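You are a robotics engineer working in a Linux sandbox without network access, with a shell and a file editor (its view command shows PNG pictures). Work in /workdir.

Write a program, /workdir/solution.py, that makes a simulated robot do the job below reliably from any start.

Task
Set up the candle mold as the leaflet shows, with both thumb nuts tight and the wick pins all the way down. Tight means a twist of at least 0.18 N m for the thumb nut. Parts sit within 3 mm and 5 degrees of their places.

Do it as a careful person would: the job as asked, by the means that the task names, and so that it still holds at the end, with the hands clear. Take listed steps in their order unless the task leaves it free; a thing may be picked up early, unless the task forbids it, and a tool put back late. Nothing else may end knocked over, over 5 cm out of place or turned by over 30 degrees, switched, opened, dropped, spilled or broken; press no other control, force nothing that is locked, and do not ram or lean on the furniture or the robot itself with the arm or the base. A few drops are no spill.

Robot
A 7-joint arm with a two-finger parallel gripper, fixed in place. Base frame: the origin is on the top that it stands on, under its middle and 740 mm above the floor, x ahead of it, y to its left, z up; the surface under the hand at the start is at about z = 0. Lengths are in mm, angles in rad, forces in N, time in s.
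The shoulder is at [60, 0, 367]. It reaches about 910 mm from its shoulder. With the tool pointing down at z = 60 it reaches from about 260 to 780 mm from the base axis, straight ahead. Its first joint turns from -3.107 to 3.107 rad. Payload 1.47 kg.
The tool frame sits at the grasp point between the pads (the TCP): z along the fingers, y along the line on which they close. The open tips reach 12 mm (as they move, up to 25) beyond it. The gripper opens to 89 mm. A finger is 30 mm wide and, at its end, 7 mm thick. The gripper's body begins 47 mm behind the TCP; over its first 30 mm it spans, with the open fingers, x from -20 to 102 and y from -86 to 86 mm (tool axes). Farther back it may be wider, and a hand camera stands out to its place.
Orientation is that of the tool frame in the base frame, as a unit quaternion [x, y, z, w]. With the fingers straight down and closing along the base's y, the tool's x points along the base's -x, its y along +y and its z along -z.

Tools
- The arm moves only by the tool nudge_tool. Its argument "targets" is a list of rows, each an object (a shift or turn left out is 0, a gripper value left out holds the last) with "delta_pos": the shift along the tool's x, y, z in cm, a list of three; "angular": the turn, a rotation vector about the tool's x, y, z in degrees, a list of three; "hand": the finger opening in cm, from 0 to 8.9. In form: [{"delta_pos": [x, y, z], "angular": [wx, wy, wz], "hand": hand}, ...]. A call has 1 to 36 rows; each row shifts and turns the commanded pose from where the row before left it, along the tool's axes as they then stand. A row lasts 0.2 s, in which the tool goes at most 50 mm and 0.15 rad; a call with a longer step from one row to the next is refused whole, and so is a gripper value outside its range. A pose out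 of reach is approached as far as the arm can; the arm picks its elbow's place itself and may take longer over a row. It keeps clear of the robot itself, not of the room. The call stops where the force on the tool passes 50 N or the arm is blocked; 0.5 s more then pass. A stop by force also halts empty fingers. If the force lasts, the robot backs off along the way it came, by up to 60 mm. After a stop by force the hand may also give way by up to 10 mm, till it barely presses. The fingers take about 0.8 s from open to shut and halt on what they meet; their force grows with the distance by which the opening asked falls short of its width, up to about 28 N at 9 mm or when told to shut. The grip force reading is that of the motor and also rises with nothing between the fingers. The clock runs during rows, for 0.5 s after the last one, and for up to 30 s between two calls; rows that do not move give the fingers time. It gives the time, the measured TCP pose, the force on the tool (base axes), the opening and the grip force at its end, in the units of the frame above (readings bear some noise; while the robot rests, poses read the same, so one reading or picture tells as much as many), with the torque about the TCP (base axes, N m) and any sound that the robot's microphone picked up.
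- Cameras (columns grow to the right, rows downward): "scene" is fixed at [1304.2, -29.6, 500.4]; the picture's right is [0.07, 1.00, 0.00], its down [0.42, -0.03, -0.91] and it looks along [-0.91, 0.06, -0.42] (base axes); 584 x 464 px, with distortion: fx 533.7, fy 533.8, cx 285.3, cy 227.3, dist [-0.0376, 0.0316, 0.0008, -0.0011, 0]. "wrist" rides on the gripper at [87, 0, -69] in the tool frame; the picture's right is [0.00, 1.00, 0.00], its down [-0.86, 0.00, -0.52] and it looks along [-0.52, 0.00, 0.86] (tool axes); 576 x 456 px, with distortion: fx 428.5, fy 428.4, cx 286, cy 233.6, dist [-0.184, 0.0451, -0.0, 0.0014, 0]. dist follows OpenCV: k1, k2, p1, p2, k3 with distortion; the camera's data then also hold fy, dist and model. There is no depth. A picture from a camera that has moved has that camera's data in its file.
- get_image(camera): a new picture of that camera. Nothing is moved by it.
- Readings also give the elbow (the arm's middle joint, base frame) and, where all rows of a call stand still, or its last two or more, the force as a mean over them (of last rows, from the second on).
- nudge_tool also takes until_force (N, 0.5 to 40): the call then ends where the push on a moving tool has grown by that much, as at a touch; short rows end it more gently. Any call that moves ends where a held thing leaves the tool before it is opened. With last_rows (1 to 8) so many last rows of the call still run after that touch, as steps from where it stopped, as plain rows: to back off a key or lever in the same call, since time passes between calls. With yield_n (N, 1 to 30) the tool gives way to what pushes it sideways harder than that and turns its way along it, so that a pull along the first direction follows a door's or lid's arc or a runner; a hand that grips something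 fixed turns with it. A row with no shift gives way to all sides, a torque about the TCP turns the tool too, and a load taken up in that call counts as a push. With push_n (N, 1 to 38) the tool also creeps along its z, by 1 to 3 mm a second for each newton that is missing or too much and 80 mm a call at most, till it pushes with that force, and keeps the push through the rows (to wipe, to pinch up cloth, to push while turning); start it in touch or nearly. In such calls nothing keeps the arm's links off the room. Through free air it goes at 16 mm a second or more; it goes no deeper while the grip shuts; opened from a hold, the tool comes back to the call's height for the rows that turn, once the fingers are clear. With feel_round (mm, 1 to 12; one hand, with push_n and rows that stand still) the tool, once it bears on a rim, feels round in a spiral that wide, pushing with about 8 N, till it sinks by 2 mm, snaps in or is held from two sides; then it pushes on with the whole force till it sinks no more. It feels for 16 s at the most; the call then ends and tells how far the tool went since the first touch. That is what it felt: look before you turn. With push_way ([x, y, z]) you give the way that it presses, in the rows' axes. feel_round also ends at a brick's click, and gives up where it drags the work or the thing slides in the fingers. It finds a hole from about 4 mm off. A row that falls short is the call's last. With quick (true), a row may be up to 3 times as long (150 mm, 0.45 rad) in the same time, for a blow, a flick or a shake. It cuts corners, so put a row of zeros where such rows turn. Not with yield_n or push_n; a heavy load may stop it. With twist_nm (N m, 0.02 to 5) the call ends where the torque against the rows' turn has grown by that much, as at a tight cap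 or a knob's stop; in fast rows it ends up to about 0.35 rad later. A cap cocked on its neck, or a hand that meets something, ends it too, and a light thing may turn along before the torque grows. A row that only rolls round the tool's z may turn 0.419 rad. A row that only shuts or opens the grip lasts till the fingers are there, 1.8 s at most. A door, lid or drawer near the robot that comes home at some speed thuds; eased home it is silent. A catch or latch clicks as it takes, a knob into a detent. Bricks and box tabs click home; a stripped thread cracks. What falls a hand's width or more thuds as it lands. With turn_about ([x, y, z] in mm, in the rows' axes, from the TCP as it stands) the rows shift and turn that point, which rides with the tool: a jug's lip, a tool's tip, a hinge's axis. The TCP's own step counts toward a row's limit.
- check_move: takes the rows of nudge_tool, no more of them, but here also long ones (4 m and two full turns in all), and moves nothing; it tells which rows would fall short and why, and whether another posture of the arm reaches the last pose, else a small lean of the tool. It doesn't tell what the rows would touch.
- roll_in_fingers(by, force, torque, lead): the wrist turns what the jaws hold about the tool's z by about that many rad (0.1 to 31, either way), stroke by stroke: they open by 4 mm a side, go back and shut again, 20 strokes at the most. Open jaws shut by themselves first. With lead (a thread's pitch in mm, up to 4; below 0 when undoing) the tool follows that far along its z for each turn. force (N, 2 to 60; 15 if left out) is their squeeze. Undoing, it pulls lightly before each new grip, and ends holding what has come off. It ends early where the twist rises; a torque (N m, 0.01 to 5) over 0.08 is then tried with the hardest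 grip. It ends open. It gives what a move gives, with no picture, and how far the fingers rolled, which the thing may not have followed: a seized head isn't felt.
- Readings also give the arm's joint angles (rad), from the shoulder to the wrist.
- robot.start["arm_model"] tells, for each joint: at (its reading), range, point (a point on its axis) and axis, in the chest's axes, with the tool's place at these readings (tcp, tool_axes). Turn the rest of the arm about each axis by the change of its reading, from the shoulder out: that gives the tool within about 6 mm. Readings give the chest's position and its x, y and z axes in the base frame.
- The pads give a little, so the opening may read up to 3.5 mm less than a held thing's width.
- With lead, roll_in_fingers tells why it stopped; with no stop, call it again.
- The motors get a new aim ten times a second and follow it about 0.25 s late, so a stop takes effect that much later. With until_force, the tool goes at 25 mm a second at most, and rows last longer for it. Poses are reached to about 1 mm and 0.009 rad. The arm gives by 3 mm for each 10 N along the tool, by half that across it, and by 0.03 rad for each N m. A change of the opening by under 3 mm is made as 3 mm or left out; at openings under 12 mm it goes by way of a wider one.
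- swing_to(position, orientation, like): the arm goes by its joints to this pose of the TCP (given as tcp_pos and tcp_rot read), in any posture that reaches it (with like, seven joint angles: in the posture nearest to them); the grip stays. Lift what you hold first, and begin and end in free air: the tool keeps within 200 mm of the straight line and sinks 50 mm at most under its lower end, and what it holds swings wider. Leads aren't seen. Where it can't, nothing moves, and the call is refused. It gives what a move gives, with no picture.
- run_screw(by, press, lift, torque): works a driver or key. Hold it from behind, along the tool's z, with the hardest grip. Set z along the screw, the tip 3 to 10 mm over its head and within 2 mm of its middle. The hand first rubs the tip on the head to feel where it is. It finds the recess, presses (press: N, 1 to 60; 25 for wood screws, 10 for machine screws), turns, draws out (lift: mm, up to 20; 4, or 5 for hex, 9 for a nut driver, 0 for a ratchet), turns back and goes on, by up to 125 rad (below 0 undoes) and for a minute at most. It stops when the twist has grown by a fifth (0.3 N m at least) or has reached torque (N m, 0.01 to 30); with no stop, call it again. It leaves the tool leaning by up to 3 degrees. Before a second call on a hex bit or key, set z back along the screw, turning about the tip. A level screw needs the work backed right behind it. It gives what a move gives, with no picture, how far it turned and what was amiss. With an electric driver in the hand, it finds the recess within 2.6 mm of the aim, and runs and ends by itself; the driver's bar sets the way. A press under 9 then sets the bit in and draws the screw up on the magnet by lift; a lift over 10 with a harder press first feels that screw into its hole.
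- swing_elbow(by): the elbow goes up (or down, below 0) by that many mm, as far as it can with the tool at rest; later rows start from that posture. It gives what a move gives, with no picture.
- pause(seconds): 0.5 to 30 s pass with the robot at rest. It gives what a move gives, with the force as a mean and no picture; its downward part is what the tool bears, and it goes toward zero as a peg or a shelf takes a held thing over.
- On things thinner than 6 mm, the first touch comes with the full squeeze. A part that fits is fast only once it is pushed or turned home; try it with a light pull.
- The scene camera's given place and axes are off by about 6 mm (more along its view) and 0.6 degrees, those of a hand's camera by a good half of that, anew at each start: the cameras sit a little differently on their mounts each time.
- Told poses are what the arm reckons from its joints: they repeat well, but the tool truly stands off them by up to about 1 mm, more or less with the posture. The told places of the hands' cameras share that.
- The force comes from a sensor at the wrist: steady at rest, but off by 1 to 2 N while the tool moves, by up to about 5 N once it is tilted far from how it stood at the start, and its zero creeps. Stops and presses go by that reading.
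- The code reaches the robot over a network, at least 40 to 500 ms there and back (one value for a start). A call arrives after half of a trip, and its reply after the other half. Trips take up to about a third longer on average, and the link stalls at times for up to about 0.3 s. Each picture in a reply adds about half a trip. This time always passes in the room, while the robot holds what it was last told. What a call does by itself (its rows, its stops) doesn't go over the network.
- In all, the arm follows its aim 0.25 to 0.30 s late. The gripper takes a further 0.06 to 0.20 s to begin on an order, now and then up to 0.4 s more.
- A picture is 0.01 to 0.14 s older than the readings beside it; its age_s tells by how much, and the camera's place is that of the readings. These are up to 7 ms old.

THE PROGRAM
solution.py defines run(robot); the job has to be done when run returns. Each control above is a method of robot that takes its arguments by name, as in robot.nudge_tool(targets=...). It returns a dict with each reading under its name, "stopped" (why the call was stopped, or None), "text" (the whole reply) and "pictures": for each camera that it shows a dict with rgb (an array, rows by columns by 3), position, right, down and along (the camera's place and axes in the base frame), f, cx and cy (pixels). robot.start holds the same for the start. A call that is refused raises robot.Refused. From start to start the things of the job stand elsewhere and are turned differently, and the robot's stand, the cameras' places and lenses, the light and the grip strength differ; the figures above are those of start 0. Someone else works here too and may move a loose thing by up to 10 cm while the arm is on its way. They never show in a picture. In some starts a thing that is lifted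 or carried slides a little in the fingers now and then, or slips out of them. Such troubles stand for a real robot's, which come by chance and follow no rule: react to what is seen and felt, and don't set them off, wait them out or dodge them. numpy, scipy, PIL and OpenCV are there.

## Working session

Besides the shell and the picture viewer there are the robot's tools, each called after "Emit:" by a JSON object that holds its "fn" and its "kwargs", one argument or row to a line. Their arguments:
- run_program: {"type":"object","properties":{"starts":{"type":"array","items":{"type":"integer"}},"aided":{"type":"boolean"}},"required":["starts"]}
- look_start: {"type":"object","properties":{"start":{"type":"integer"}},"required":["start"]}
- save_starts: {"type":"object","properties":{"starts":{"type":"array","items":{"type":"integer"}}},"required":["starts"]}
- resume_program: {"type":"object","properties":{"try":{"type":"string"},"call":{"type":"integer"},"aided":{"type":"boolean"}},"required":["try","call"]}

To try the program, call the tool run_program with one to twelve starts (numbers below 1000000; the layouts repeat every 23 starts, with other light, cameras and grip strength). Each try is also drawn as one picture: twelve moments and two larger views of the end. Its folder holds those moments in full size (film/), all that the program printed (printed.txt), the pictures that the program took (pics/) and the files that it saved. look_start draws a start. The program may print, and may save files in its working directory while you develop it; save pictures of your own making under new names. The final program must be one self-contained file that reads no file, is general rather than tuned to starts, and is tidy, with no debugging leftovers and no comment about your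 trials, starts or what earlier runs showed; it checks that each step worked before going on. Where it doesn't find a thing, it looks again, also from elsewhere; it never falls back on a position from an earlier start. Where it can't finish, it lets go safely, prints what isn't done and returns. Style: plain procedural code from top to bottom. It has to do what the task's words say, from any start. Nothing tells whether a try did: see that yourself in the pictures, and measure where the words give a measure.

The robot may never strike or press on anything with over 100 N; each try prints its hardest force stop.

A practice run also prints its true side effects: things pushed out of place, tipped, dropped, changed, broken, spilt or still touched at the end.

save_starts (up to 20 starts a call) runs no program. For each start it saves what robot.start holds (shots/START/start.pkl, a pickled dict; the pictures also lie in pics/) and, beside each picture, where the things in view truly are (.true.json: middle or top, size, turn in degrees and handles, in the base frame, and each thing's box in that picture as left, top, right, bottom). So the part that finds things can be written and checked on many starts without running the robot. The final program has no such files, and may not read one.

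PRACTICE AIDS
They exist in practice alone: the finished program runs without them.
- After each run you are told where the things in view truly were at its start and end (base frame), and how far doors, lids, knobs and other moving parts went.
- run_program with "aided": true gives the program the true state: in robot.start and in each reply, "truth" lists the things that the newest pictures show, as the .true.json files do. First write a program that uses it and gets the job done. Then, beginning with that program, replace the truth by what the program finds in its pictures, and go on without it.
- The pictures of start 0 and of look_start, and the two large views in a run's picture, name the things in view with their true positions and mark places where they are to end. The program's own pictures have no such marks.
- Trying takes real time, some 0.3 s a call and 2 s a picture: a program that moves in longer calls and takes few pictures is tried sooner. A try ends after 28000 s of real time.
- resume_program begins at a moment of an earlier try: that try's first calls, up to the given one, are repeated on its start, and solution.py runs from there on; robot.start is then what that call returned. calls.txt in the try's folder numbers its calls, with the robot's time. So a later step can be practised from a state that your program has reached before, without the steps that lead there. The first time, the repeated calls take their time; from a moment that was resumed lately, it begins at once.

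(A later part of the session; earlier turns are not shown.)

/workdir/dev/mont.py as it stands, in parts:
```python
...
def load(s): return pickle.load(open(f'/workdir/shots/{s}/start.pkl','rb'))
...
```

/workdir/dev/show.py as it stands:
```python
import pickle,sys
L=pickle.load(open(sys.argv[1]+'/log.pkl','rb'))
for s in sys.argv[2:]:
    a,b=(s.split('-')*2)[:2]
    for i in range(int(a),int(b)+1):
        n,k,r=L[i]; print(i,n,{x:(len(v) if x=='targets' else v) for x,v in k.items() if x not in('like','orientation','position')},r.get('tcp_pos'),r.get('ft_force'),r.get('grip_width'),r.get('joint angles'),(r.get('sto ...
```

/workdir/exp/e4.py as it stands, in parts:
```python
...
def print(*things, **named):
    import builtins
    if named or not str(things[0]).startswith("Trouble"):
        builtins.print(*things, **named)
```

Emit:
{"fn": "run_program", "kwargs": {
  "starts": [104,105,106,107,108,109,110,111,112,113,114,117]
}}

```text
start 104: the program ran to its end; ended at 855 s after 320 calls; force stops 1, the hardest at 50 N; side effects: none; picture: runs/026_start104/film.png
truly, at the start (base frame, mm): round mold tube middle [304.0, 722.0, 33.0], turned -57.0 degrees; square mold tube middle [395.0, 610.0, 33.0], turned 140.0 degrees; hexagonal mold tube middle [192.0, 603.0, 33.0], turned -21.0 degrees; wick bridge middle [92.0, 413.0, 7.0], turned 72.0 degrees; wick pin middle [334.0, 203.0, 59.0], turned -90.0 degrees; wick pin middle [333.0, 151.0, 59.0], turned -90.0 degrees; wick pin middle [334.0, 98.0, 59.0], turned -90.0 degrees; thumb nut middle [407.0, 167.0, 8.0], turned -6.0 degrees; thumb nut middle [227.0, 60.0, 8.0], turned 161.0 degrees
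truly, at the end (base frame, mm): round mold tube middle [294.0, 522.0, 49.0], turned -72.0 degrees; square mold tube middle [294.0, 450.0, 49.0], turned 180.0 degrees; hexagonal mold tube middle [293.0, 378.0, 49.0], turned -30.0 degrees; wick bridge middle [294.0, 451.0, 89.0], turned 90.0 degrees; wick pin middle [294.0, 379.0, 69.0], turned -67.0 degrees; wick pin middle [294.0, 451.0, 69.0], turned -55.0 degrees; wick pin middle [294.0, 523.0, 69.0], turned -54.0 degrees; thumb nut middle [293.0, 575.0, 103.0], turned 64.0 degrees; thumb nut middle [293.0, 325.0, 103.0], turned -20.0 degrees; leaflet middle [601.0, 465.0, 133.0], turned -93.0 degrees
The mold is set up.
cpu 24 calls 320 pictures 60

start 105: the program ran to its end; ended at 1068 s after 494 calls; force stops 0; side effects: none; picture: runs/026_start105/film.png
truly, at the start (base frame, mm): round mold tube middle [171.0, 247.0, 33.0], turned 179.0 degrees; square mold tube middle [456.0, 395.0, 33.0], turned 61.0 degrees; hexagonal mold tube middle [301.0, 442.0, 33.0], turned -61.0 degrees; wick bridge middle [340.0, 104.0, 7.0], turned 126.0 degrees; wick pin middle [647.0, 334.0, 59.0], turned 0.0 degrees; wick pin middle [699.0, 333.0, 59.0], turned 0.0 degrees; wick pin middle [752.0, 334.0, 59.0], turned 0.0 degrees; thumb nut middle [673.0, 440.0, 8.0], turned -41.0 degrees; thumb nut middle [545.0, 458.0, 8.0], turned 4.0 degrees; leaflet middle [347.0, 606.0, 133.0], turned 0.0 degrees; milk pan middle [-100.0, 565.0, 49.0], turned 160.0 degrees
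truly, at the end (base frame, mm): round mold tube middle [328.0, 293.0, 49.0], turned 11.0 degrees; square mold tube middle [400.0, 293.0, 49.0], turned 0.0 degrees; hexagonal mold tube middle [472.0, 293.0, 49.0], turned -60.0 degrees; wick bridge middle [401.0, 293.0, 89.0], turned 180.0 degrees; wick pin middle [329.0, 293.0, 69.0], turned 24.0 degrees; wick pin middle [401.0, 292.0, 69.0], turned 30.0 degrees; wick pin middle [473.0, 293.0, 69.0], turned 60.0 degrees; thumb nut middle [525.0, 293.0, 103.0], turned 27.0 degrees; thumb nut middle [275.0, 293.0, 103.0], turned 47.0 degrees; leaflet middle [347.0, 606.0, 133.0], turned 0.0 degrees
truly, parts that move: kitchen scale tare button slides from 0 (shut) to 2 (open) mm: -0 at the start, -0 to -0 on the way, -0 at the end
Trouble: a move was stopped: stopped in row 4: the held thing left the tool; the commanded pose is now the measured one
Trouble: a move was stopped: stopped in row 4: the held thing left the tool; the commanded pose is now the measured one
The mold is set up.
cpu 43 calls 494 pictures 98

start 106: the program ran to its end; ended at 1409 s after 429 calls; force stops 0; side effects: none; picture: runs/026_start106/film.png
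truly, at the start (base frame, mm): round mold tube middle [309.0, 141.0, 33.0], turned 4.0 degrees; square mold tube middle [376.0, -101.0, 33.0], turned -51.0 degrees; hexagonal mold tube middle [548.0, 15.0, 33.0], turned 118.0 degrees; wick bridge middle [473.0, -314.0, 7.0], turned 127.0 degrees; wick pin middle [658.0, -186.0, 59.0], turned -45.0 degrees; wick pin middle [695.0, -223.0, 59.0], turned -45.0 degrees; wick pin middle [733.0, -260.0, 59.0], turned -45.0 degrees; thumb nut middle [613.0, -55.0, 8.0], turned -121.0 degrees; thumb nut middle [721.0, -67.0, 8.0], turned -91.0 degrees
truly, at the end (base frame, mm): round mold tube middle [404.0, 11.0, 49.0], turned -26.0 degrees; square mold tube middle [455.0, -40.0, 49.0], turned -45.0 degrees; hexagonal mold tube middle [506.0, -91.0, 49.0], turned 135.0 degrees; wick bridge middle [455.0, -41.0, 89.0], turned 135.0 degrees; wick pin middle [404.0, 10.0, 69.0], turned -15.0 degrees; wick pin middle [455.0, -41.0, 69.0], turned -32.0 degrees; wick pin middle [507.0, -91.0, 69.0], turned -30.0 degrees; thumb nut middle [366.0, 48.0, 103.0], turned -86.0 degrees; thumb nut middle [543.0, -129.0, 103.0], turned 5.0 degrees; leaflet middle [594.0, 183.0, 133.0], turned -46.0 degrees
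truly, parts that move: kitchen scale tare button slides from 0 (shut) to 2 (open) mm: -0 at the start, -0 to -0 on the way, -0 at the end
Trouble: the nuts do not come tight on the bridge
The mold is set up.
cpu 26 calls 429 pictures 79

start 107: the program ran to its end; ended at 952 s after 325 calls; force stops 0; side effects: none; picture: runs/026_start107/film.png
truly, at the start (base frame, mm): round mold tube middle [94.0, 616.0, 33.0], turned -168.0 degrees; square mold tube middle [356.0, 704.0, 33.0], turned 52.0 degrees; hexagonal mold tube middle [113.0, 760.0, 33.0], turned -170.0 degrees; wick bridge middle [163.0, 495.0, 7.0], turned -89.0 degrees; wick pin middle [284.0, 253.0, 59.0], turned -90.0 degrees; wick pin middle [283.0, 201.0, 59.0], turned -90.0 degrees; wick pin middle [284.0, 148.0, 59.0], turned -90.0 degrees; thumb nut middle [328.0, 399.0, 8.0], turned 38.0 degrees; thumb nut middle [4.0, 428.0, 8.0], turned -134.0 degrees
truly, at the end (base frame, mm): round mold tube middle [243.0, 572.0, 49.0], turned 177.0 degrees; square mold tube middle [243.0, 500.0, 49.0], turned 90.0 degrees; hexagonal mold tube middle [243.0, 428.0, 49.0], turned -150.0 degrees; wick bridge middle [243.0, 501.0, 89.0], turned -90.0 degrees; wick pin middle [244.0, 573.0, 69.0], turned -64.0 degrees; wick pin middle [244.0, 501.0, 69.0], turned -56.0 degrees; wick pin middle [243.0, 429.0, 69.0], turned -83.0 degrees; thumb nut middle [243.0, 625.0, 103.0], turned 6.0 degrees; thumb nut middle [243.0, 375.0, 103.0], turned -133.0 degrees; leaflet middle [531.0, 490.0, 133.0], turned -83.0 degrees
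truly, parts that move: kitchen scale tare button slides from 0 (shut) to 2 (open) mm: -0 at the start, -0 to -0 on the way, -0 at the end
The mold is set up.
cpu 24 calls 325 pictures 61

start 108: the program ran to its end; ended at 1149 s after 525 calls; force stops 0; side effects: none; picture: runs/026_start108/film.png
truly, at the start (base frame, mm): round mold tube middle [138.0, 629.0, 33.0], turned 132.0 degrees; square mold tube middle [48.0, 671.0, 33.0], turned 78.0 degrees; hexagonal mold tube middle [292.0, 675.0, 33.0], turned 130.0 degrees; wick bridge middle [157.0, 314.0, 7.0], turned -179.0 degrees; wick pin middle [284.0, 253.0, 59.0], turned -90.0 degrees; wick pin middle [284.0, 201.0, 59.0], turned -90.0 degrees; wick pin middle [284.0, 148.0, 59.0], turned -90.0 degrees; thumb nut middle [329.0, 394.0, 8.0], turned -49.0 degrees; thumb nut middle [388.0, 262.0, 8.0], turned 111.0 degrees
truly, at the end (base frame, mm): round mold tube middle [244.0, 572.0, 49.0], turned 115.0 degrees; square mold tube middle [243.0, 500.0, 49.0], turned 90.0 degrees; hexagonal mold tube middle [243.0, 428.0, 49.0], turned 150.0 degrees; wick bridge middle [243.0, 499.0, 89.0], turned -90.0 degrees; wick pin middle [243.0, 427.0, 69.0], turned -82.0 degrees; wick pin middle [242.0, 572.0, 69.0], turned -54.0 degrees; wick pin middle [242.0, 499.0, 69.0], turned -56.0 degrees; thumb nut middle [243.0, 625.0, 103.0], turned -21.0 degrees; thumb nut middle [243.0, 375.0, 103.0], turned -170.0 degrees; leaflet middle [513.0, 524.0, 133.0], turned -77.0 degrees
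truly, parts that move: kitchen scale tare button slides from 0 (shut) to 2 (open) mm: -0 at the start, -0 to -0 on the way, -0 at the end
Trouble: the fingers did not close on the round tube
Trouble: a move was stopped: stopped in row 1: the held thing left the tool; the commanded pose is now the measured one
Trouble: a move was stopped: stopped in row 4: the held thing left the tool; the commanded pose is now the measured one
Trouble: a move was stopped: stopped in row 13: the held thing left the tool; the commanded pose is now the measured one
The mold is set up.
cpu 43 calls 525 pictures 97

start 109: the program ran to its end; ended at 851 s after 328 calls; force stops 0; side effects: none; picture: runs/026_start109/film.png
truly, at the start (base frame, mm): round mold tube middle [58.0, 286.0, 33.0], turned 64.0 degrees; square mold tube middle [457.0, 424.0, 33.0], turned -42.0 degrees; hexagonal mold tube middle [340.0, 381.0, 33.0], turned -111.0 degrees; wick bridge middle [421.0, 168.0, 7.0], turned -21.0 degrees; wick pin middle [597.0, 334.0, 59.0], turned 0.0 degrees; wick pin middle [649.0, 333.0, 59.0], turned 0.0 degrees; wick pin middle [702.0, 334.0, 59.0], turned 0.0 degrees; thumb nut middle [663.0, 411.0, 8.0], turned 81.0 degrees; thumb nut middle [524.0, 371.0, 8.0], turned 3.0 degrees
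truly, at the end (base frame, mm): round mold tube middle [278.0, 293.0, 49.0], turned 19.0 degrees; square mold tube middle [350.0, 293.0, 49.0], turned -90.0 degrees; hexagonal mold tube middle [422.0, 293.0, 49.0], turned 180.0 degrees; wick bridge middle [351.0, 293.0, 89.0], turned 0.0 degrees; wick pin middle [423.0, 293.0, 69.0], turned 12.0 degrees; wick pin middle [279.0, 292.0, 69.0], turned 28.0 degrees; wick pin middle [351.0, 293.0, 69.0], turned 16.0 degrees; thumb nut middle [475.0, 293.0, 103.0], turned 106.0 degrees; thumb nut middle [225.0, 293.0, 103.0], turned 53.0 degrees; leaflet middle [352.0, 607.0, 133.0], turned 4.0 degrees
The mold is set up.
cpu 24 calls 328 pictures 63

start 110: the program ran to its end; ended at 871 s after 348 calls; force stops 0; side effects: none; picture: runs/026_start110/film.png
truly, at the start (base frame, mm): round mold tube middle [666.0, 4.0, 33.0], turned 103.0 degrees; square mold tube middle [817.0, -272.0, 33.0], turned 88.0 degrees; hexagonal mold tube middle [542.0, -362.0, 33.0], turned 6.0 degrees; wick bridge middle [554.0, -157.0, 7.0], turned 177.0 degrees; wick pin middle [353.0, -284.0, 59.0], turned -180.0 degrees; wick pin middle [301.0, -283.0, 59.0], turned -180.0 degrees; wick pin middle [248.0, -284.0, 59.0], turned -180.0 degrees; thumb nut middle [246.0, -399.0, 8.0], turned 164.0 degrees; thumb nut middle [587.0, -45.0, 8.0], turned 137.0 degrees
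truly, at the end (base frame, mm): round mold tube middle [672.0, -243.0, 49.0], turned 88.0 degrees; square mold tube middle [600.0, -243.0, 49.0], turned 90.0 degrees; hexagonal mold tube middle [528.0, -243.0, 49.0], turned 60.0 degrees; wick bridge middle [601.0, -243.0, 89.0], turned 180.0 degrees; wick pin middle [529.0, -243.0, 69.0], turned -163.0 degrees; wick pin middle [673.0, -243.0, 69.0], turned -148.0 degrees; wick pin middle [601.0, -243.0, 69.0], turned -159.0 degrees; thumb nut middle [475.0, -243.0, 103.0], turned -101.0 degrees; thumb nut middle [725.0, -243.0, 103.0], turned 109.0 degrees; leaflet middle [691.0, -536.0, 133.0], turned -172.0 degrees
truly, parts that move: kitchen scale tare button slides from 0 (shut) to 2 (open) mm: -0 at the start, -0 to -0 on the way, -0 at the end
The mold is set up.
cpu 25 calls 348 pictures 64

start 111: the program ran to its end; ended at 986 s after 373 calls; force stops 0; side effects: none; picture: runs/026_start111/film.png
truly, at the start (base frame, mm): round mold tube middle [329.0, 388.0, 33.0], turned 59.0 degrees; square mold tube middle [210.0, 322.0, 33.0], turned 35.0 degrees; hexagonal mold tube middle [347.0, 149.0, 33.0], turned 40.0 degrees; wick bridge middle [508.0, 100.0, 7.0], turned -122.0 degrees; wick pin middle [697.0, 334.0, 59.0], turned 0.0 degrees; wick pin middle [749.0, 333.0, 59.0], turned 0.0 degrees; wick pin middle [802.0, 334.0, 59.0], turned 0.0 degrees; thumb nut middle [669.0, 229.0, 8.0], turned -137.0 degrees; thumb nut middle [709.0, 141.0, 8.0], turned 59.0 degrees; leaflet middle [354.0, 558.0, 133.0], turned 1.0 degrees
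truly, at the end (base frame, mm): round mold tube middle [378.0, 293.0, 49.0], turned 59.0 degrees; square mold tube middle [450.0, 293.0, 49.0], turned 0.0 degrees; hexagonal mold tube middle [522.0, 293.0, 49.0], turned 0.0 degrees; wick bridge middle [450.0, 293.0, 89.0], turned 180.0 degrees; wick pin middle [378.0, 292.0, 69.0], turned 7.0 degrees; wick pin middle [522.0, 293.0, 69.0], turned -4.0 degrees; wick pin middle [450.0, 293.0, 69.0], turned 68.0 degrees; thumb nut middle [575.0, 293.0, 103.0], turned -81.0 degrees; thumb nut middle [325.0, 293.0, 103.0], turned 87.0 degrees; leaflet middle [354.0, 558.0, 133.0], turned 1.0 degrees
truly, parts that move: kitchen scale tare button slides from 0 (shut) to 2 (open) mm: -0 at the start, -0 to -0 on the way, -0 at the end
Trouble: the hand met something on its way to the square tube
The mold is set up.
cpu 23 calls 373 pictures 74

start 112: the program ran to its end; ended at 848 s after 319 calls; force stops 0; side effects: none; picture: runs/026_start112/film.png
truly, at the start (base frame, mm): round mold tube middle [712.0, -298.0, 33.0], turned -157.0 degrees; square mold tube middle [637.0, -186.0, 33.0], turned -7.0 degrees; hexagonal mold tube middle [478.0, -408.0, 33.0], turned 97.0 degrees; wick bridge middle [385.0, -122.0, 7.0], turned 2.0 degrees; wick pin middle [203.0, -334.0, 59.0], turned -180.0 degrees; wick pin middle [151.0, -333.0, 59.0], turned -180.0 degrees; wick pin middle [98.0, -334.0, 59.0], turned -180.0 degrees; thumb nut middle [30.0, -175.0, 8.0], turned -26.0 degrees; thumb nut middle [290.0, -405.0, 8.0], turned -40.0 degrees; leaflet middle [430.0, -574.0, 133.0], turned 176.0 degrees; kitchen scale middle [-70.0, -565.0, 9.0], turned 170.0 degrees
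truly, at the end (base frame, mm): round mold tube middle [523.0, -293.0, 49.0], turned -157.0 degrees; square mold tube middle [450.0, -293.0, 49.0], turned 0.0 degrees; hexagonal mold tube middle [379.0, -293.0, 49.0], turned 120.0 degrees; wick bridge middle [450.0, -293.0, 89.0], turned 0.0 degrees; wick pin middle [379.0, -293.0, 69.0], turned -175.0 degrees; wick pin middle [523.0, -294.0, 69.0], turned -136.0 degrees; wick pin middle [451.0, -293.0, 69.0], turned -133.0 degrees; thumb nut middle [325.0, -293.0, 103.0], turned 60.0 degrees; thumb nut middle [575.0, -293.0, 103.0], turned -35.0 degrees; leaflet middle [430.0, -574.0, 133.0], turned 176.0 degrees
truly, parts that move: kitchen scale tare button slides from 0 (shut) to 2 (open) mm: -0 at the start, -0 to -0 on the way, -0 at the end
The mold is set up.
cpu 25 calls 319 pictures 60

start 113: the program ran to its end; ended at 918 s after 356 calls; force stops 0; side effects: none; picture: runs/026_start113/film.png
truly, at the start (base frame, mm): round mold tube middle [257.0, 8.0, 33.0], turned 154.0 degrees; square mold tube middle [145.0, 261.0, 33.0], turned -26.0 degrees; hexagonal mold tube middle [369.0, 346.0, 33.0], turned 179.0 degrees; wick bridge middle [527.0, 32.0, 7.0], turned -47.0 degrees; wick pin middle [647.0, 284.0, 59.0], turned 0.0 degrees; wick pin middle [699.0, 283.0, 59.0], turned 0.0 degrees; wick pin middle [752.0, 284.0, 59.0], turned 0.0 degrees; thumb nut middle [454.0, 339.0, 8.0], turned -133.0 degrees; thumb nut middle [621.0, 376.0, 8.0], turned -47.0 degrees
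truly, at the end (base frame, mm): round mold tube middle [328.0, 243.0, 49.0], turned -176.0 degrees; square mold tube middle [400.0, 243.0, 49.0], turned -90.0 degrees; hexagonal mold tube middle [472.0, 243.0, 49.0], turned 180.0 degrees; wick bridge middle [400.0, 243.0, 89.0], turned 0.0 degrees; wick pin middle [327.0, 243.0, 69.0], turned 30.0 degrees; wick pin middle [400.0, 244.0, 69.0], turned 28.0 degrees; wick pin middle [472.0, 244.0, 69.0], turned -1.0 degrees; thumb nut middle [275.0, 243.0, 103.0], turned -48.0 degrees; thumb nut middle [525.0, 243.0, 103.0], turned 3.0 degrees; leaflet middle [314.0, 520.0, 133.0], turned -6.0 degrees
The mold is set up.
cpu 24 calls 356 pictures 68

start 114: the program ran to its end; ended at 1013 s after 342 calls; force stops 0; side effects: none; picture: runs/026_start114/film.png
truly, at the start (base frame, mm): round mold tube middle [353.0, 353.0, 33.0], turned -30.0 degrees; square mold tube middle [152.0, 255.0, 33.0], turned -55.0 degrees; hexagonal mold tube middle [211.0, 347.0, 33.0], turned -87.0 degrees; wick bridge middle [358.0, 39.0, 7.0], turned 168.0 degrees; wick pin middle [647.0, 284.0, 59.0], turned 0.0 degrees; wick pin middle [699.0, 283.0, 59.0], turned 0.0 degrees; wick pin middle [752.0, 284.0, 59.0], turned 0.0 degrees; thumb nut middle [591.0, 340.0, 8.0], turned 180.0 degrees; thumb nut middle [584.0, 181.0, 8.0], turned -47.0 degrees; leaflet middle [352.0, 545.0, 133.0], turned -1.0 degrees
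truly, at the end (base frame, mm): round mold tube middle [328.0, 243.0, 49.0], turned -31.0 degrees; square mold tube middle [400.0, 243.0, 49.0], turned -90.0 degrees; hexagonal mold tube middle [472.0, 243.0, 49.0], turned 180.0 degrees; wick bridge middle [401.0, 243.0, 89.0], turned 180.0 degrees; wick pin middle [329.0, 243.0, 69.0], turned 29.0 degrees; wick pin middle [401.0, 244.0, 69.0], turned 15.0 degrees; wick pin middle [473.0, 244.0, 69.0], turned 43.0 degrees; thumb nut middle [275.0, 243.0, 103.0], turned 130.0 degrees; thumb nut middle [525.0, 243.0, 103.0], turned 42.0 degrees; leaflet middle [352.0, 545.0, 133.0], turned -1.0 degrees
The mold is set up.
cpu 24 calls 342 pictures 67

start 117: the program ran to its end; ended at 906 s after 367 calls; force stops 0; side effects: none; picture: runs/026_start117/film.png
truly, at the start (base frame, mm): round mold tube middle [229.0, 137.0, 33.0], turned 103.0 degrees; square mold tube middle [314.0, -244.0, 33.0], turned 119.0 degrees; hexagonal mold tube middle [551.0, -68.0, 33.0], turned 36.0 degrees; wick bridge middle [213.0, -117.0, 7.0], turned -123.0 degrees; wick pin middle [694.0, -292.0, 59.0], turned -45.0 degrees; wick pin middle [730.0, -329.0, 59.0], turned -45.0 degrees; wick pin middle [768.0, -366.0, 59.0], turned -45.0 degrees; thumb nut middle [402.0, -221.0, 8.0], turned 84.0 degrees; thumb nut middle [613.0, -386.0, 8.0], turned -90.0 degrees; leaflet middle [616.0, 121.0, 133.0], turned -38.0 degrees; milk pan middle [329.0, 400.0, 49.0], turned 115.0 degrees
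truly, at the end (base frame, mm): round mold tube middle [439.0, -96.0, 49.0], turned 42.0 degrees; square mold tube middle [490.0, -147.0, 49.0], turned 135.0 degrees; hexagonal mold tube middle [541.0, -197.0, 49.0], turned -45.0 degrees; wick bridge middle [491.0, -146.0, 89.0], turned 135.0 degrees; wick pin middle [440.0, -95.0, 69.0], turned -38.0 degrees; wick pin middle [491.0, -146.0, 69.0], turned -30.0 degrees; wick pin middle [542.0, -197.0, 69.0], turned 30.0 degrees; thumb nut middle [402.0, -58.0, 103.0], turned 118.0 degrees; thumb nut middle [578.0, -235.0, 103.0], turned -34.0 degrees; leaflet middle [616.0, 121.0, 133.0], turned -38.0 degrees
truly, parts that move: kitchen scale tare button slides from 0 (shut) to 2 (open) mm: -0 at the start, -0 to -0 on the way, -0 at the end
Trouble: the hand met something on its way to the bridge
The mold is set up.
cpu 25 calls 367 pictures 71
```

```bash
cd /workdir; grep -n "nut\|==" runs/026_start104/trace.txt | cut -c1-220 | sed -n 8,60p; echo; echo 106; sed -n '/== 8/,/== 9/p' runs/026_start106/trace.txt | cut -c1-260
```

```text
44:[97] == 5 t 161.80
53:[120] == 6 t 197.10
54:[120]   plan first nut 0.62 tilt -0.00 0.00 at [ 0.    0.   12.32] rolls 0.19 -0.12
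59:[137]   nut turned [0.11 0.43 5.19] [-0.7, -3.1, 2.9] None
60:[138]   nut pulled True 5.19 [-1.0, -2.7, -4.4]
61:[142]   nut at [-0.28 -0.22] 5.42 1.00
62:[142] == 7 t 235.30
63:[142]   plan second nut inf
64:[142]   plan second nut 2.46 tilt 0.54 0.54 at [-9.55  0.   16.5 ] rolls 2.42 0.64
71:[162]   plan second nut 0.61 tilt 0.00 0.00 at [ 0.    0.   12.32] rolls 0.11 -0.10
76:[179]   nut turned [-0.13  1.03  7.61] [0.6, 1.7, -0.4] stopped in row 4: the force on the tool passed its limit at 50 N (the readings are from after the stop); the commanded pose is now the measured one
77:[180]   nut pulled False 21.61 [0.2, 0.0, -1.0]
79:[186]   nut turned [-1.5  0.4  5.5] [3.1, -5.4, 0.8] None
80:[187]   nut pulled True 5.50 [0.1, -0.8, -0.4]
81:[191]   nut at [-1.38 -0.67] 5.99 0.98
82:[191] == 8 t 322.60
85:[199]   nut at [-0.75  0.19] 1.67 1.00
88:[208]   nut at [-1.25 -0.42] 1.30 1.00
90:[216]   nut at [-0.38  0.31] 0.62 1.00
92:[224]   nut at [-1.32 -0.7 ] 0.13 1.00
94:[232]   nut at [-0.54  0.44] 0.36 1.00
96:[240]   nut at [-1.48 -0.36] 0.56 1.00
97:[240] == 9 t 705.90
107:[267] == 10 t 754.40
117:[293] == 11 t 803.60
128:[319] == 12 t 854.10

106
[168] == 8 t 293.60
[173]   rolled 18.50 7 None [365.8  48.2 126.6] 363.80
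[174]   rolled 9.90 5 None [365.8  48.3 126.9] 412.70
[177]   nut at [0.15 1.27] 0.82 0.89
[182]   rolled 19.02 7 None [ 542.9 -128.7  127.6] 487.30
[183]   rolled 12.88 6 None [ 542.6 -128.9  125.5] 546.30
[186]   nut at [-0.06  1.57] 0.18 0.82
[191]   rolled 7.35 5 the twist at the wrist rose to the torque asked for [366.   47.8 123.8] 593.20
[194]   nut at [-0.07  1.41] -0.20 0.92
[199]   rolled 3.35 4 the twist at the wrist rose to the torque asked for [ 542.8 -128.7  124.8] 628.80
[202]   nut at [-0.05  1.59] -0.32 0.87
[207]   rolled 0.65 2 the twist at the wrist rose to the torque asked for [366.1  47.9 124.2] 653.30
[210]   nut at [0.33 1.19] -0.26 0.90
[215]   rolled 6.51 7 the twist at the wrist rose to the torque asked for [ 542.2 -128.2  121.9] 713.00
[218]   nut at [0.17 1.8 ] 0.44 0.81
[223]   rolled 0.65 2 the twist at the wrist rose to the torque asked for [365.3  47.7 123.4] 738.10
[226]   nut at [0.49 1.3 ] -0.12 0.91
[231]   rolled 9.60 9 None [ 540.7 -125.8  126.8] 809.10
[232]   rolled 7.23 11 None [ 542.4 -129.1  128.4] 900.70
[233]   rolled 0.37 2 the twist at the wrist rose to the torque asked for [ 542.6 -128.6  128.6] 921.60
[236]   nut at [0.16 1.24] -0.19 0.88
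[241]   rolled 2.46 5 the twist at the wrist rose to the torque asked for [365.7  48.1 122.8] 966.40
[244]   nut at [0.29 1.12] -0.03 0.93
[249]   rolled 0.02 2 the twist at the wrist rose to the torque asked for [ 542.3 -128.5  123.8] 988.30
[252]   nut at [-0.23  1.28] -0.21 0.93
[257]   rolled 2.32 3 the twist at the wrist rose to the torque asked for [365.4  48.6 124.1] 1015.40
[260]   nut at [0.3  1.75] 0.18 0.81
[265]   rolled 10.47 6 the twist at the wrist rose to the torque asked for [ 542.4 -128.3  124. ] 1077.30
[268]   nut at [0.07 1.25] -0.23 0.84
[268] !! the nuts do not come tight on the bridge
[274]   rolled 6.21 6 the twist at the wrist rose to the torque asked for [366.   49.2 123.5] 1135.70
[277]   nut at [0.94 1.2 ] -0.13 0.94
[282]   rolled 0.02 2 the twist at the wrist rose to the torque asked for [ 542.4 -128.5  124.5] 1158.00
[285]   nut at [-0.22  1.48] -0.19 0.87
[290]   rolled 0.65 2 the twist at the wrist rose to the torque asked for [364.4  47.4 124.2] 1182.10
[293]   nut at [0.31 1.05] -0.26 0.89
[293] == 9 t 1185.40
```

```bash
cd /workdir; for s in 108 111 117; do echo; echo $s; grep -n -B6 -A8 '!!' runs/026_start$s/trace.txt | cut -c1-220 | head -90; done
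```

```text
108
11-[29] == 0 t 40.90
12-[29]   plan bridge 2.29 tilt 0.00 0.00 at [ 0.    0.   13.35] rolls 1.26 -0.35
13-[29] == 1 t 40.90
14-[29]   plan round tube 0.03 tilt -0.00 0.00 at [  0.     0.   -10.38] rolls -0.12 -0.05
15-[32]   check every row is in reach
16-[33]   seen [-0.49 -0.19  0.  ] [ 0.  0. -0.]
17:[37] !! the fingers did not close on the round tube
18-[39]   plan round tube 0.03 tilt -0.00 0.00 at [  0.     0.   -10.38] rolls -0.13 -0.05
19-[42]   check every row is in reach
20-[43]   found round tube [ 65.3 597. ] -0.37
21-[43]   seen [-31.37  73.86  -0.  ] [ 0.   -0.   -1.58]
22-[43]   plan round tube 0.01 tilt -0.00 0.00 at [  0.     0.   -10.38] rolls -0.00 -0.05
23-[46]   check every row is in reach
24-[47]   seen [0.21 0.13 0.  ] [-0.  0.  0.]
25-[52]   gripped 49.60 moved [ 0.29 -0.6   0.27] fit 0.98
--
64-[134]   plan first nut 0.65 tilt 0.00 0.00 at [ 0.    0.   12.32] rolls 0.49 -0.02
65-[137]   check every row is in reach
66-[138]   seen [-0.29  0.43  0.  ] [ 0.  0. -0.]
67-[142]   regrip 26.00 0.13
68-[145]   regrip 26.90 -0.13
69-[149]   gripped 24.90 moved [ 0.02 -1.08  0.24] fit 0.90
70:[151] !! a move was stopped: stopped in row 1: the held thing left the tool; the commanded pose is now the measured one
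71-[156]   nut at [-0.19 -1.  ] 14.94 0.18
72-[169]   found first nut [331.89 389.73] 0.00
73-[169]   plan first nut 0.65 tilt -0.00 0.00 at [ 0.    0.   12.32] rolls 0.44 -0.02
74-[172]   check every row is in reach
75-[173]   seen [-0.08  0.02  0.  ] [ 0.  0. -0.]
76-[177]   regrip 26.00 0.13
77-[180]   regrip 26.90 -0.13
78-[184]   gripped 25.20 moved [ 0.59 -1.11  0.32] fit 0.91
79:[186] !! a move was stopped: stopped in row 4: the held thing left the tool; the commanded pose is now the measured one
80-[191]   nut at [-0.52 -1.23] 12.60 0.27
81-[204]   found first nut [354.55 517.26] 10.52
82-[204]   plan first nut 0.61 tilt -0.00 0.00 at [ 0.    0.   12.32] rolls -0.18 -0.02
83-[207]   check every row is in reach
84-[208]   seen [ 2.49  1.45 -0.  ] [ 0.  0. -0.]
85-[212]   regrip 26.30 0.18
86-[216]   gripped 24.90 moved [ -2.35  -0.81 -14.92] fit 0.81
87-[222]   put down 0.17 tilt 0.00 roll -0.02 at [ 74.62 599.7    0.  ] [-0. -0. -1.] [1.517, 0.908, 0.035, 1.609, -0.058, 0.625, 0.023]
--
96-[251]   close look 2 first nut [ 49.41 499.75  13.5 ] 0.88 [ 49.63 499.37  12.51] [ 0.71 -0.71  0.  ]
97-[251]   plan first nut inf
98-[251]   plan first nut 5.54 tilt -0.55 1.02 at [-17.75   0.     6.26] rolls 2.36 2.15
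99-[254]   check every row is in reach
100-[258]   gripped fallen 24.90 [ 0.21 -0.56 -0.91] [0.712, 0.887, 0.82, 2.276, 0.878, -0.15, 1.127]
101-[262]   arc -0.55 2.36 to 1.02 2.15 508.83 590.02
102:[263] !! a move was stopped: stopped in row 13: the held thing left the tool; the commanded pose is now the measured one
103-[267]   nut at [-0.21 -0.9 ] 15.65 0.22
104-[280]   found first nut [  5.66 583.75] -0.00
105-[280]   plan first nut 0.59 tilt -0.00 0.00 at [ 0.    0.   12.32] rolls 0.09 -0.02
106-[283]   check every row is in reach
107-[284]   seen [ 0.04 -0.34  0.  ] [-0.  0.  0.]
108-[288]   regrip 26.90 0.39
109-[292]   gripped 24.90 moved [-0.22  0.4  -0.1 ] fit 0.95
110-[297]   in hand 0.88

111
20-[46]   seat 0 0 0.65 [-0.1, -0.4, 0.4]
21-[50]   confirm round tube [1.05 0.3  0.88] -0.26 fit 1.00 1.00
22-[50] == 2 t 99.30
23-[50]   plan square tube 0.17 tilt -0.00 0.00 at [ 0.    0.   -9.95] rolls 0.52 0.64
24-[53]   check every row is in reach
25-[54]   seen [0.32 0.35 0.  ] [ 0. -0.  0.]
26:[56] !! the hand met something on its way to the square tube
27-[58]   plan square tube 0.25 tilt -0.00 0.00 at [ 0.    0.   -9.95] rolls -1.05 0.64
28-[61]   check every row is in reach
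29-[62]   found square tube [171.24 355.53] 32.50
30-[62]   seen [49.98 12.68  0.  ] [-0.   -0.   -1.62]
31-[62]   plan square tube 0.20 tilt -0.00 0.00 at [ 0.    0.   -9.95] rolls 0.70 0.64
32-[65]   check every row is in reach
33-[66]   seen [-0.08  0.41  0.  ] [0. 0. 0.]
34-[71]   gripped 46.90 moved [0.08 0.52 0.72] fit 0.95

117
51-[119]   confirm square tube [0.53 0.   0.59] -0.21 fit 1.00 1.00
52-[119]   confirm hexagonal tube [0.36 0.34 0.51] -0.18 fit 1.00 1.00
53-[119] == 5 t 203.60
54-[119]   plan bridge 2.21 tilt 0.00 0.00 at [ 0.    0.   13.35] rolls -0.62 0.46
55-[122]   check every row is in reach
56-[123]   seen [1.22 0.39 0.  ] [ 0.    0.   -0.01]
57:[125] !! the hand met something on its way to the bridge
58-[127]   plan bridge 2.82 tilt 0.00 0.00 at [ 0.    0.   13.35] rolls 2.53 0.46
59-[130]   check every row is in reach
60-[131]   found bridge [ 355.95 -466.39] 163.12
61-[131]   seen [64.94 24.58 -0.  ] [ 0.  0. -0.]
62-[131]   plan bridge 2.22 tilt 0.00 0.00 at [ 0.    0.   13.35] rolls -0.71 0.46
63-[135]   check every row is in reach
64-[136]   seen [-0.74  0.42 -0.  ] [0. 0. 0.]
65-[141]   gripped 26.00 moved [ 0.61 -0.31  0.81] fit 0.78
```

```bash
cd /workdir; python3 - <<'EOF'
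import pickle
L=pickle.load(open('runs/026_start106/log.pkl','rb'))
for i,(n,a,r) in enumerate(L):
    if n=='roll_in_fingers': print(i,a,r['text'].replace('\n',' | ')[:600],'\n')
EOF
python3 dev/show.py runs/026_start104 170-187; grep -n "force on the tool passed" runs/*/trace.txt | cut -c1-200
```

```text
172 {'by': 28.4, 'torque': 0.28, 'lead': 1.0} time_s: 363.8 | tcp_pos: [365.8, 48.2, 126.6] | tcp_rot: [-0.246, 0.969, -0.002, -0.007] | ft_force: [-0.1, -0.4, -0.4] | mean force: [-0.15, -0.36, -0.29] | ft_torque: [0.07, -0.03, -0.01] | grip_width: 40.5 | gripper_force: 0.1 | joint angles: [-0.084, -0.058, 0.25, 2.812, 0.024, 0.4, 2.786] | elbow: [95.1, 10.1, 662.0] | chest position: [0.0, -0.1, 366.9] | chest axes: [[1.0, 0.0, 0.0], [0.0, 1.0, 0.0], [0.0, 0.0, 1.0]] | fingers rolled: 18.5 | strokes: 7 

173 {'by': 9.899999999999999, 'torque': 0.28, 'lead': 1.0} time_s: 412.7 | tcp_pos: [365.8, 48.3, 126.9] | tcp_rot: [1.0, 0.012, -0.005, 0.004] | ft_force: [0.1, 0.1, -0.4] | mean force: [0.26, -0.03, -0.88] | ft_torque: [-0.01, 0.01, -0.01] | grip_width: 38.4 | gripper_force: 0.0 | joint angles: [0.063, -0.059, 0.098, 2.813, 0.0, 0.398, 0.136] | elbow: [95.1, 7.0, 663.0] | chest position: [0.0, -0.1, 366.9] | chest axes: [[1.0, 0.0, 0.0], [0.0, 1.0, 0.0], [0.0, 0.0, 1.0]] | fingers rolled: 9.896 | strokes: 5 

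181 {'by': 31.0, 'torque': 0.28, 'lead': 1.0} time_s: 487.3 | tcp_pos: [542.9, -128.7, 127.6] | tcp_rot: [0.221, 0.975, 0.001, -0.004] | ft_force: [0.4, 0.1, -0.3] | mean force: [0.18, -0.01, -0.3] | ft_torque: [-0.01, 0.06, -0.01] | grip_width: 40.5 | gripper_force: 0.1 | joint angles: [0.426, 0.546, -0.703, 2.093, 0.553, 0.698, 2.944] | elbow: [244.1, 46.2, 595.8] | chest position: [0.0, -0.1, 366.9] | chest axes: [[1.0, 0.0, 0.0], [0.0, 1.0, 0.0], [0.0, 0.0, 1.0]] | fingers rolled: 19.024 | strokes: 7 

182 {'by': 12.875999999999998, 'torque': 0.28, 'lead': 1.0} time_s: 546.3 | tcp_pos: [542.6, -128.9, 125.5] | tcp_rot: [0.93, -0.368, -0.004, 0.006] | ft_force: [-0.1, -0.2, -0.3] | mean force: [-0.05, -0.18, -0.26] | ft_torque: [0.03, -0.02, 0.0] | grip_width: 38.4 | gripper_force: 0.0 | joint angles: [-0.056, 0.435, -0.202, 2.115, 0.131, 0.613, 0.405] | elbow: [229.1, -19.9, 611.0] | chest position: [0.0, -0.1, 366.9] | chest axes: [[1.0, 0.0, 0.0], [0.0, 1.0, 0.0], [0.0, 0.0, 1.0]] | fingers rolled: 12.881 | strokes: 6 

190 {'by': 31.0, 'torque': 0.28, 'lead': 1.0} time_s: 593.2 | tcp_pos: [366.0, 47.8, 123.8] | tcp_rot: [0.984, -0.177, 0.001, 0.002] | ft_force: [0.2, -0.2, -0.2] | mean force: [0.11, -0.17, -0.15] | ft_torque: [0.03, 0.01, 0.0] | grip_width: 39.6 | gripper_force: 0.0 | joint angles: [0.091, -0.049, 0.068, 2.822, -0.002, 0.37, 0.517] | elbow: [96.9, 6.8, 662.0] | chest position: [0.0, -0.1, 366.9] | chest axes: [[1.0, 0.0, 0.0], [0.0, 1.0, 0.0], [0.0, 0.0, 1.0]] | fingers rolled: 7.348 | strokes: 5 | stopped: the twist at the wrist rose to the torque asked for 

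198 {'by': 31.0, 'torque': 0.28, 'lead': 1.0} time_s: 628.8 | tcp_pos: [542.8, -128.7, 124.8] | tcp_rot: [0.93, -0.367, 0.0, 0.001] | ft_force: [0.2, -0.3, -0.1] | mean force: [0.24, -0.37, -0.12] | ft_torque: [0.04, 0.02, 0.0] | grip_width: 40.5 | gripper_force: 0.1 | joint angles: [-0.124, 0.428, -0.136, 2.124, 0.098, 0.597, 0.422] | elbow: [227.1, -28.0, 612.0] | chest position: [0.0, -0.1, 366.9] | chest axes: [[1.0, 0.0, 0.0], [0.0, 1.0, 0.0], [0.0, 0.0, 1.0]] | fingers rolled: 3.351 | strokes: 4 | stopped: the twist at the wrist rose to the torque asked for 

206 {'by': 31.0, 'torque': 0.28, 'lead': 1.0} time_s: 653.3 | tcp_pos: [366.1, 47.9, 124.2] | tcp_rot: [0.978, 0.21, 0.001, 0.0] | ft_force: [-0.1, -0.4, -0.1] | mean force: [-0.09, -0.61, 0.22] | ft_torque: [0.06, -0.01, 0.0] | grip_width: 40.5 | gripper_force: 0.0 | joint angles: [0.101, -0.051, 0.056, 2.822, 0.01, 0.368, -0.274] | elbow: [97.0, 6.9, 662.0] | chest position: [0.0, -0.1, 366.9] | chest axes: [[1.0, 0.0, 0.0], [0.0, 1.0, 0.0], [0.0, 0.0, 1.0]] | fingers rolled: 0.646 | strokes: 2 | stopped: the twist at the wrist rose to the torque asked for 

214 {'by': 31.0, 'torque': 0.28, 'lead': 1.0} time_s: 713.0 | tcp_pos: [542.2, -128.2, 121.9] | tcp_rot: [0.878, -0.479, -0.002, 0.003] | ft_force: [0.2, -0.1, 0.0] | mean force: [0.2, -0.48, -0.07] | ft_torque: [0.01, 0.03, 0.0] | grip_width: 40.5 | gripper_force: 0.1 | joint angles: [0.396, 0.548, -0.668, 2.098, 0.534, 0.677, 0.37] | elbow: [245.9, 42.8, 596.0] | chest position: [0.0, -0.1, 366.9] | chest axes: [[1.0, 0.0, 0.0], [0.0, 1.0, 0.0], [0.0, 0.0, 1.0]] | fingers rolled: 6.51 | strokes: 7 | stopped: the twist at the wrist rose to the torque asked for 

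222 {'by': 31.0, 'torque': 0.28, 'lead': 1.0} time_s: 738.1 | tcp_pos: [365.3, 47.7, 123.4] | tcp_rot: [0.978, 0.21, 0.001, 0.0] | ft_force: [0.1, -0.3, 0.0] | mean force: [0.07, -0.56, 0.03] | ft_torque: [0.04, 0.02, -0.01] | grip_width: 40.5 | gripper_force: 0.1 | joint angles: [0.161, -0.051, -0.005, 2.827, 0.002, 0.363, -0.271] | elbow: [97.1, 5.9, 661.8] | chest position: [0.0, -0.1, 366.9] | chest axes: [[1.0, 0.0, 0.0], [0.0, 1.0, 0.0], [0.0, 0.0, 1.0]] | fingers rolled: 0.646 | strokes: 2 | stopped: the twist at the wrist rose to the torque asked for 

230 {'by': 31.0, 'torque': 0.28, 'lead': 1.0} time_s: 809.1 | tcp_pos: [540.7, -125.8, 126.8] | tcp_rot: [0.474, 0.88, 0.0, -0.004] | ft_force: [0.1, -0.2, 0.3] | mean force: [-0.03, -0.22, 0.12] | ft_torque: [0.04, 0.0, 0.0] | grip_width: 39.6 | gripper_force: 0.1 | joint angles: [0.915, 1.253, -1.412, 2.021, 1.342, 1.304, 3.081] | elbow: [271.9, 190.9, 449.9] | chest position: [0.0, -0.1, 366.9] | chest axes: [[1.0, 0.0, 0.0], [0.0, 1.0, 0.0], [0.0, 0.0, 1.0]] | fingers rolled: 9.599 | strokes: 9 

231 {'by': 30.400999999999996, 'torque': 0.28, 'lead': 1.0} time_s: 900.7 | tcp_pos: [542.4, -129.1, 128.4] | tcp_rot: [-0.083, 0.997, 0.004, -0.005] | ft_force: [-0.1, -0.4, 0.0] | mean force: [-0.02, -0.65, -0.2] | ft_torque: [0.06, -0.03, 0.0] | grip_width: 38.0 | gripper_force: 0.1 | joint angles: [0.717, 0.778, -1.056, 2.051, 0.911, 0.892, 2.107] | elbow: [259.0, 113.0, 557.0] | chest position: [0.0, -0.1, 366.9] | chest axes: [[1.0, 0.0, 0.0], [0.0, 1.0, 0.0], [0.0, 0.0, 1.0]] | fingers rolled: 7.226 | strokes: 11 

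232 {'by': 23.174999999999997, 'torque': 0.28, 'lead': 1.0} time_s: 921.6 | tcp_pos: [542.6, -128.6, 128.6] | tcp_rot: [0.986, -0.168, -0.006, -0.001] | ft_force: [-0.1, -0.3, 0.4] | mean force: [-0.04, -0.21, 0.41] | ft_torque: [0.06, -0.02, -0.01] | grip_width: 40.7 | gripper_force: 0.1 | joint angles: [0.278, 0.49, -0.548, 2.1, 0.41, 0.668, -0.211] | elbow: [237.9, 22.0, 604.1] | chest position: [0.0, -0.1, 366.9] | chest axes: [[1.0, 0.0, 0.0], [0.0, 1.0, 0.0], [0.0, 0.0, 1.0]] | fingers rolled: 0.367 | strokes: 2 | stopped: the twist at the wrist rose to the torque asked for 

240 {'by': 31.0, 'torque': 0.28, 'lead': 1.0} time_s: 966.4 | tcp_pos: [365.7, 48.1, 122.8] | tcp_rot: [0.979, 0.205, 0.004, -0.002] | ft_force: [0.2, -0.3, 0.3] | mean force: [-0.07, -0.17, 0.21] | ft_torque: [0.05, 0.03, 0.0] | grip_width: 40.5 | gripper_force: 0.1 | joint angles: [0.147, -0.049, 0.01, 2.829, 0.01, 0.353, -0.267] | elbow: [98.0, 6.1, 662.0] | chest position: [0.0, -0.1, 366.9] | chest axes: [[1.0, 0.0, 0.0], [0.0, 1.0, 0.0], [0.0, 0.0, 1.0]] | fingers rolled: 2.461 | strokes: 5 | stopped: the twist at the wrist rose to the torque asked for 

248 {'by': 31.0, 'torque': 0.28, 'lead': 1.0} time_s: 988.3 | tcp_pos: [542.3, -128.5, 123.8] | tcp_rot: [0.99, -0.138, 0.001, -0.001] | ft_force: [0.0, -0.2, 0.6] | mean force: [-0.02, -0.18, 0.53] | ft_torque: [0.03, -0.01, 0.0] | grip_width: 38.4 | gripper_force: 0.0 | joint angles: [-0.244, 0.424, -0.016, 2.129, 0.014, 0.586, 0.007] | elbow: [223.1, -42.0, 612.1] | chest position: [0.0, -0.1, 366.9] | chest axes: [[1.0, 0.0, 0.0], [0.0, 1.0, 0.0], [0.0, 0.0, 1.0]] | fingers rolled: 0.017 | strokes: 2 | stopped: the twist at the wrist rose to the torque asked for 

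256 {'by': 31.0, 'torque': 0.28, 'lead': 1.0} time_s: 1015.4 | tcp_pos: [365.4, 48.6, 124.1] | tcp_rot: [0.846, -0.533, 0.001, 0.0] | ft_force: [0.0, -0.1, 0.5] | mean force: [-0.04, -0.18, 0.55] | ft_torque: [0.02, -0.01, 0.0] | grip_width: 40.5 | gripper_force: 0.0 | joint angles: [0.07, -0.052, 0.091, 2.824, 0.007, 0.37, 1.281] | elbow: [96.1, 7.0, 662.1] | chest position: [0.0, -0.1, 366.9] | chest axes: [[1.0, 0.0, 0.0], [0.0, 1.0, 0.0], [0.0, 0.0, 1.0]] | fingers rolled: 2.321 | strokes: 3 | stopped: the twist at the wrist rose to the torque asked for 

264 {'by': 31.0, 'torque': 0.28, 'lead': 1.0} time_s: 1077.3 | tcp_pos: [542.4, -128.3, 124.0] | tcp_rot: [0.987, -0.163, -0.001, 0.0] | ft_force: [-0.2, 0.1, 0.4] | mean force: [-0.05, 0.05, 0.45] | ft_torque: [-0.02, -0.04, -0.01] | grip_width: 38.4 | gripper_force: 0.0 | joint angles: [-0.182, 0.426, -0.079, 2.128, 0.058, 0.592, 0.028] | elbow: [225.0, -34.0, 611.9] | chest position: [0.0, -0.1, 366.9] | chest axes: [[1.0, 0.0, 0.0], [0.0, 1.0, 0.0], [0.0, 0.0, 1.0]] | fingers rolled: 10.472 | strokes: 6 | stopped: the twist at the wrist rose to the torque asked for 

273 {'by': 31.0, 'torque': 0.28, 'lead': 1.0} time_s: 1135.7 | tcp_pos: [366.0, 49.2, 123.5] | tcp_rot: [0.818, 0.576, 0.0, -0.001] | ft_force: [0.1, -0.2, 0.5] | mean force: [0.0, -0.15, 0.62] | ft_torque: [0.02, 0.0, -0.01] | grip_width: 40.5 | gripper_force: 0.0 | joint angles: [0.162, -0.047, -0.005, 2.82, 0.003, 0.37, -1.072] | elbow: [97.8, 6.1, 661.9] | chest position: [0.0, -0.1, 366.9] | chest axes: [[1.0, 0.0, 0.0], [0.0, 1.0, 0.0], [0.0, 0.0, 1.0]] | fingers rolled: 6.213 | strokes: 6 | stopped: the twist at the wrist rose to the torque asked for 

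281 {'by': 31.0, 'torque': 0.28, 'lead': 1.0} time_s: 1158.0 | tcp_pos: [542.4, -128.5, 124.5] | tcp_rot: [0.988, -0.153, 0.001, -0.001] | ft_force: [-0.2, 0.2, 0.7] | mean force: [-0.02, 0.03, 0.65] | ft_torque: [-0.04, -0.03, -0.01] | grip_width: 38.4 | gripper_force: 0.0 | joint angles: [-0.251, 0.422, -0.009, 2.131, 0.009, 0.586, 0.038] | elbow: [222.8, -41.9, 612.8] | chest position: [0.0, -0.1, 366.9] | chest axes: [[1.0, 0.0, 0.0], [0.0, 1.0, 0.0], [0.0, 0.0, 1.0]] | fingers rolled: 0.017 | strokes: 2 | stopped: the twist at the wrist rose to the torque asked for 

289 {'by': 31.0, 'torque': 0.28, 'lead': 1.0} time_s: 1182.1 | tcp_pos: [364.4, 47.4, 124.2] | tcp_rot: [0.977, 0.215, 0.002, -0.001] | ft_force: [0.1, 0.2, 0.6] | mean force: [0.14, 0.39, 0.67] | ft_torque: [-0.04, -0.01, -0.01] | grip_width: 40.5 | gripper_force: 0.1 | joint angles: [0.152, -0.056, 0.003, 2.831, 0.005, 0.361, -0.283] | elbow: [94.9, 6.1, 662.9] | chest position: [0.0, -0.1, 366.9] | chest axes: [[1.0, 0.0, 0.0], [0.0, 1.0, 0.0], [0.0, 0.0, 1.0]] | fingers rolled: 0.646 | strokes: 2 | stopped: the twist at the wrist rose to the torque asked for 

170 nudge_tool {'targets': 1} [125.3, 403.0, 26.9] [0.2, -0.1, -0.2] 24.8 [1.283, 0.524, 0.089, 2.424, -0.229, 0.201, 0.276]  
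171 get_image {'camera': 'wrist'} None None None None  
172 nudge_tool {'targets': 3} [125.2, 402.9, 47.4] [0.1, -0.1, -0.9] 24.8 [1.258, 0.456, 0.117, 2.443, -0.213, 0.251, 0.262]  
173 nudge_tool {'targets': 4} [125.2, 403.3, 163.1] [0.0, 0.1, -1.0] 24.8 [1.157, 0.098, 0.25, 2.466, -0.047, 0.583, 0.138]  
174 swing_to {} [293.6, 326.7, 162.4] [0.0, -0.1, -0.8] 24.8 [0.817, 0.079, 0.134, 2.491, -0.026, 0.574, -1.372]  
175 nudge_tool {'targets': 4} [293.5, 326.7, 144.5] [0.1, 0.1, -0.7] 24.8 [0.815, 0.129, 0.133, 2.498, -0.042, 0.518, -1.361]  
176 get_image {'camera': 'wrist'} None None None None  
177 nudge_tool {'targets': 5} [293.2, 326.9, 133.0] [0.0, -0.1, -0.6] 24.8 [0.815, 0.162, 0.131, 2.499, -0.054, 0.482, -1.353]  
178 nudge_tool {'targets': 18, 'turn_about': [-0.6080535847843294, -0.06297755718498976, 0.0], 'push_n': 4} [292.4, 325.7, 130.3] [0.6, 1.7, -0.4] 24.8 [0.812, 0.171, 0.133, 2.498, -0.049, 0.487, -1.358] stopped in row 4: the force on the tool passed its limit at  
179 nudge_tool {'targets': 14, 'until_force': 11} [292.0, 325.7, 144.3] [0.2, 0.0, -1.0] 24.8 [0.81, 0.131, 0.14, 2.492, -0.037, 0.534, -1.365]  
180 swing_to {} [293.3, 326.8, 144.9] [0.1, -0.1, -0.9] 24.8 [0.81, 0.129, 0.14, 2.494, -0.042, 0.524, -1.361]  
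181 nudge_tool {'targets': 3} [293.3, 326.8, 145.0] [0.1, 0.0, -0.9] 24.8 [0.81, 0.129, 0.14, 2.494, -0.042, 0.524, -1.361]  
182 get_image {'camera': 'wrist'} None None None None  
183 nudge_tool {'targets': 5} [291.7, 328.6, 132.7] [0.1, 0.0, -0.7] 24.8 [0.726, 0.166, 0.22, 2.499, -0.073, 0.48, -1.342]  
184 nudge_tool {'targets': 5} [291.7, 327.6, 133.1] [0.1, 0.0, -0.8] 24.8 [0.731, 0.164, 0.218, 2.501, -0.089, 0.482, -1.325]  
185 nudge_tool {'targets': 18, 'turn_about': [-0.6080535847843294, -0.06297755718498976, 0.0], 'push_n': 4} [294.6, 324.3, 128.2] [3.1, -5.4, 0.8] 24.8 [1.044, 0.173, -0.094, 2.505, 0.026, 0.466, 1.382]  
186 nudge_tool {'targets': 14, 'until_force': 11} [294.6, 324.2, 128.2] [0.1, -0.8, -0.4] 24.8 [1.042, 0.173, -0.093, 2.506, 0.024, 0.464, 1.384] stopped in row 6: the force on the tool changed by as much a 
187 nudge_tool {'targets': 1} [294.6, 324.3, 128.2] [0.0, -0.2, -0.3] 37.2 [1.042, 0.173, -0.093, 2.506, 0.024, 0.464, 1.386]  
runs/023_start100/trace.txt:125:[338]   nut turned [-1.14  1.69  7.91] [2.8, -1.2, 1.9] stopped in row 11: the force on the tool passed its limit at 50 N (the readings are from after the stop); the co
runs/026_start104/trace.txt:76:[179]   nut turned [-0.13  1.03  7.61] [0.6, 1.7, -0.4] stopped in row 4: the force on the tool passed its limit at 50 N (the readings are from after the stop); the comm
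```

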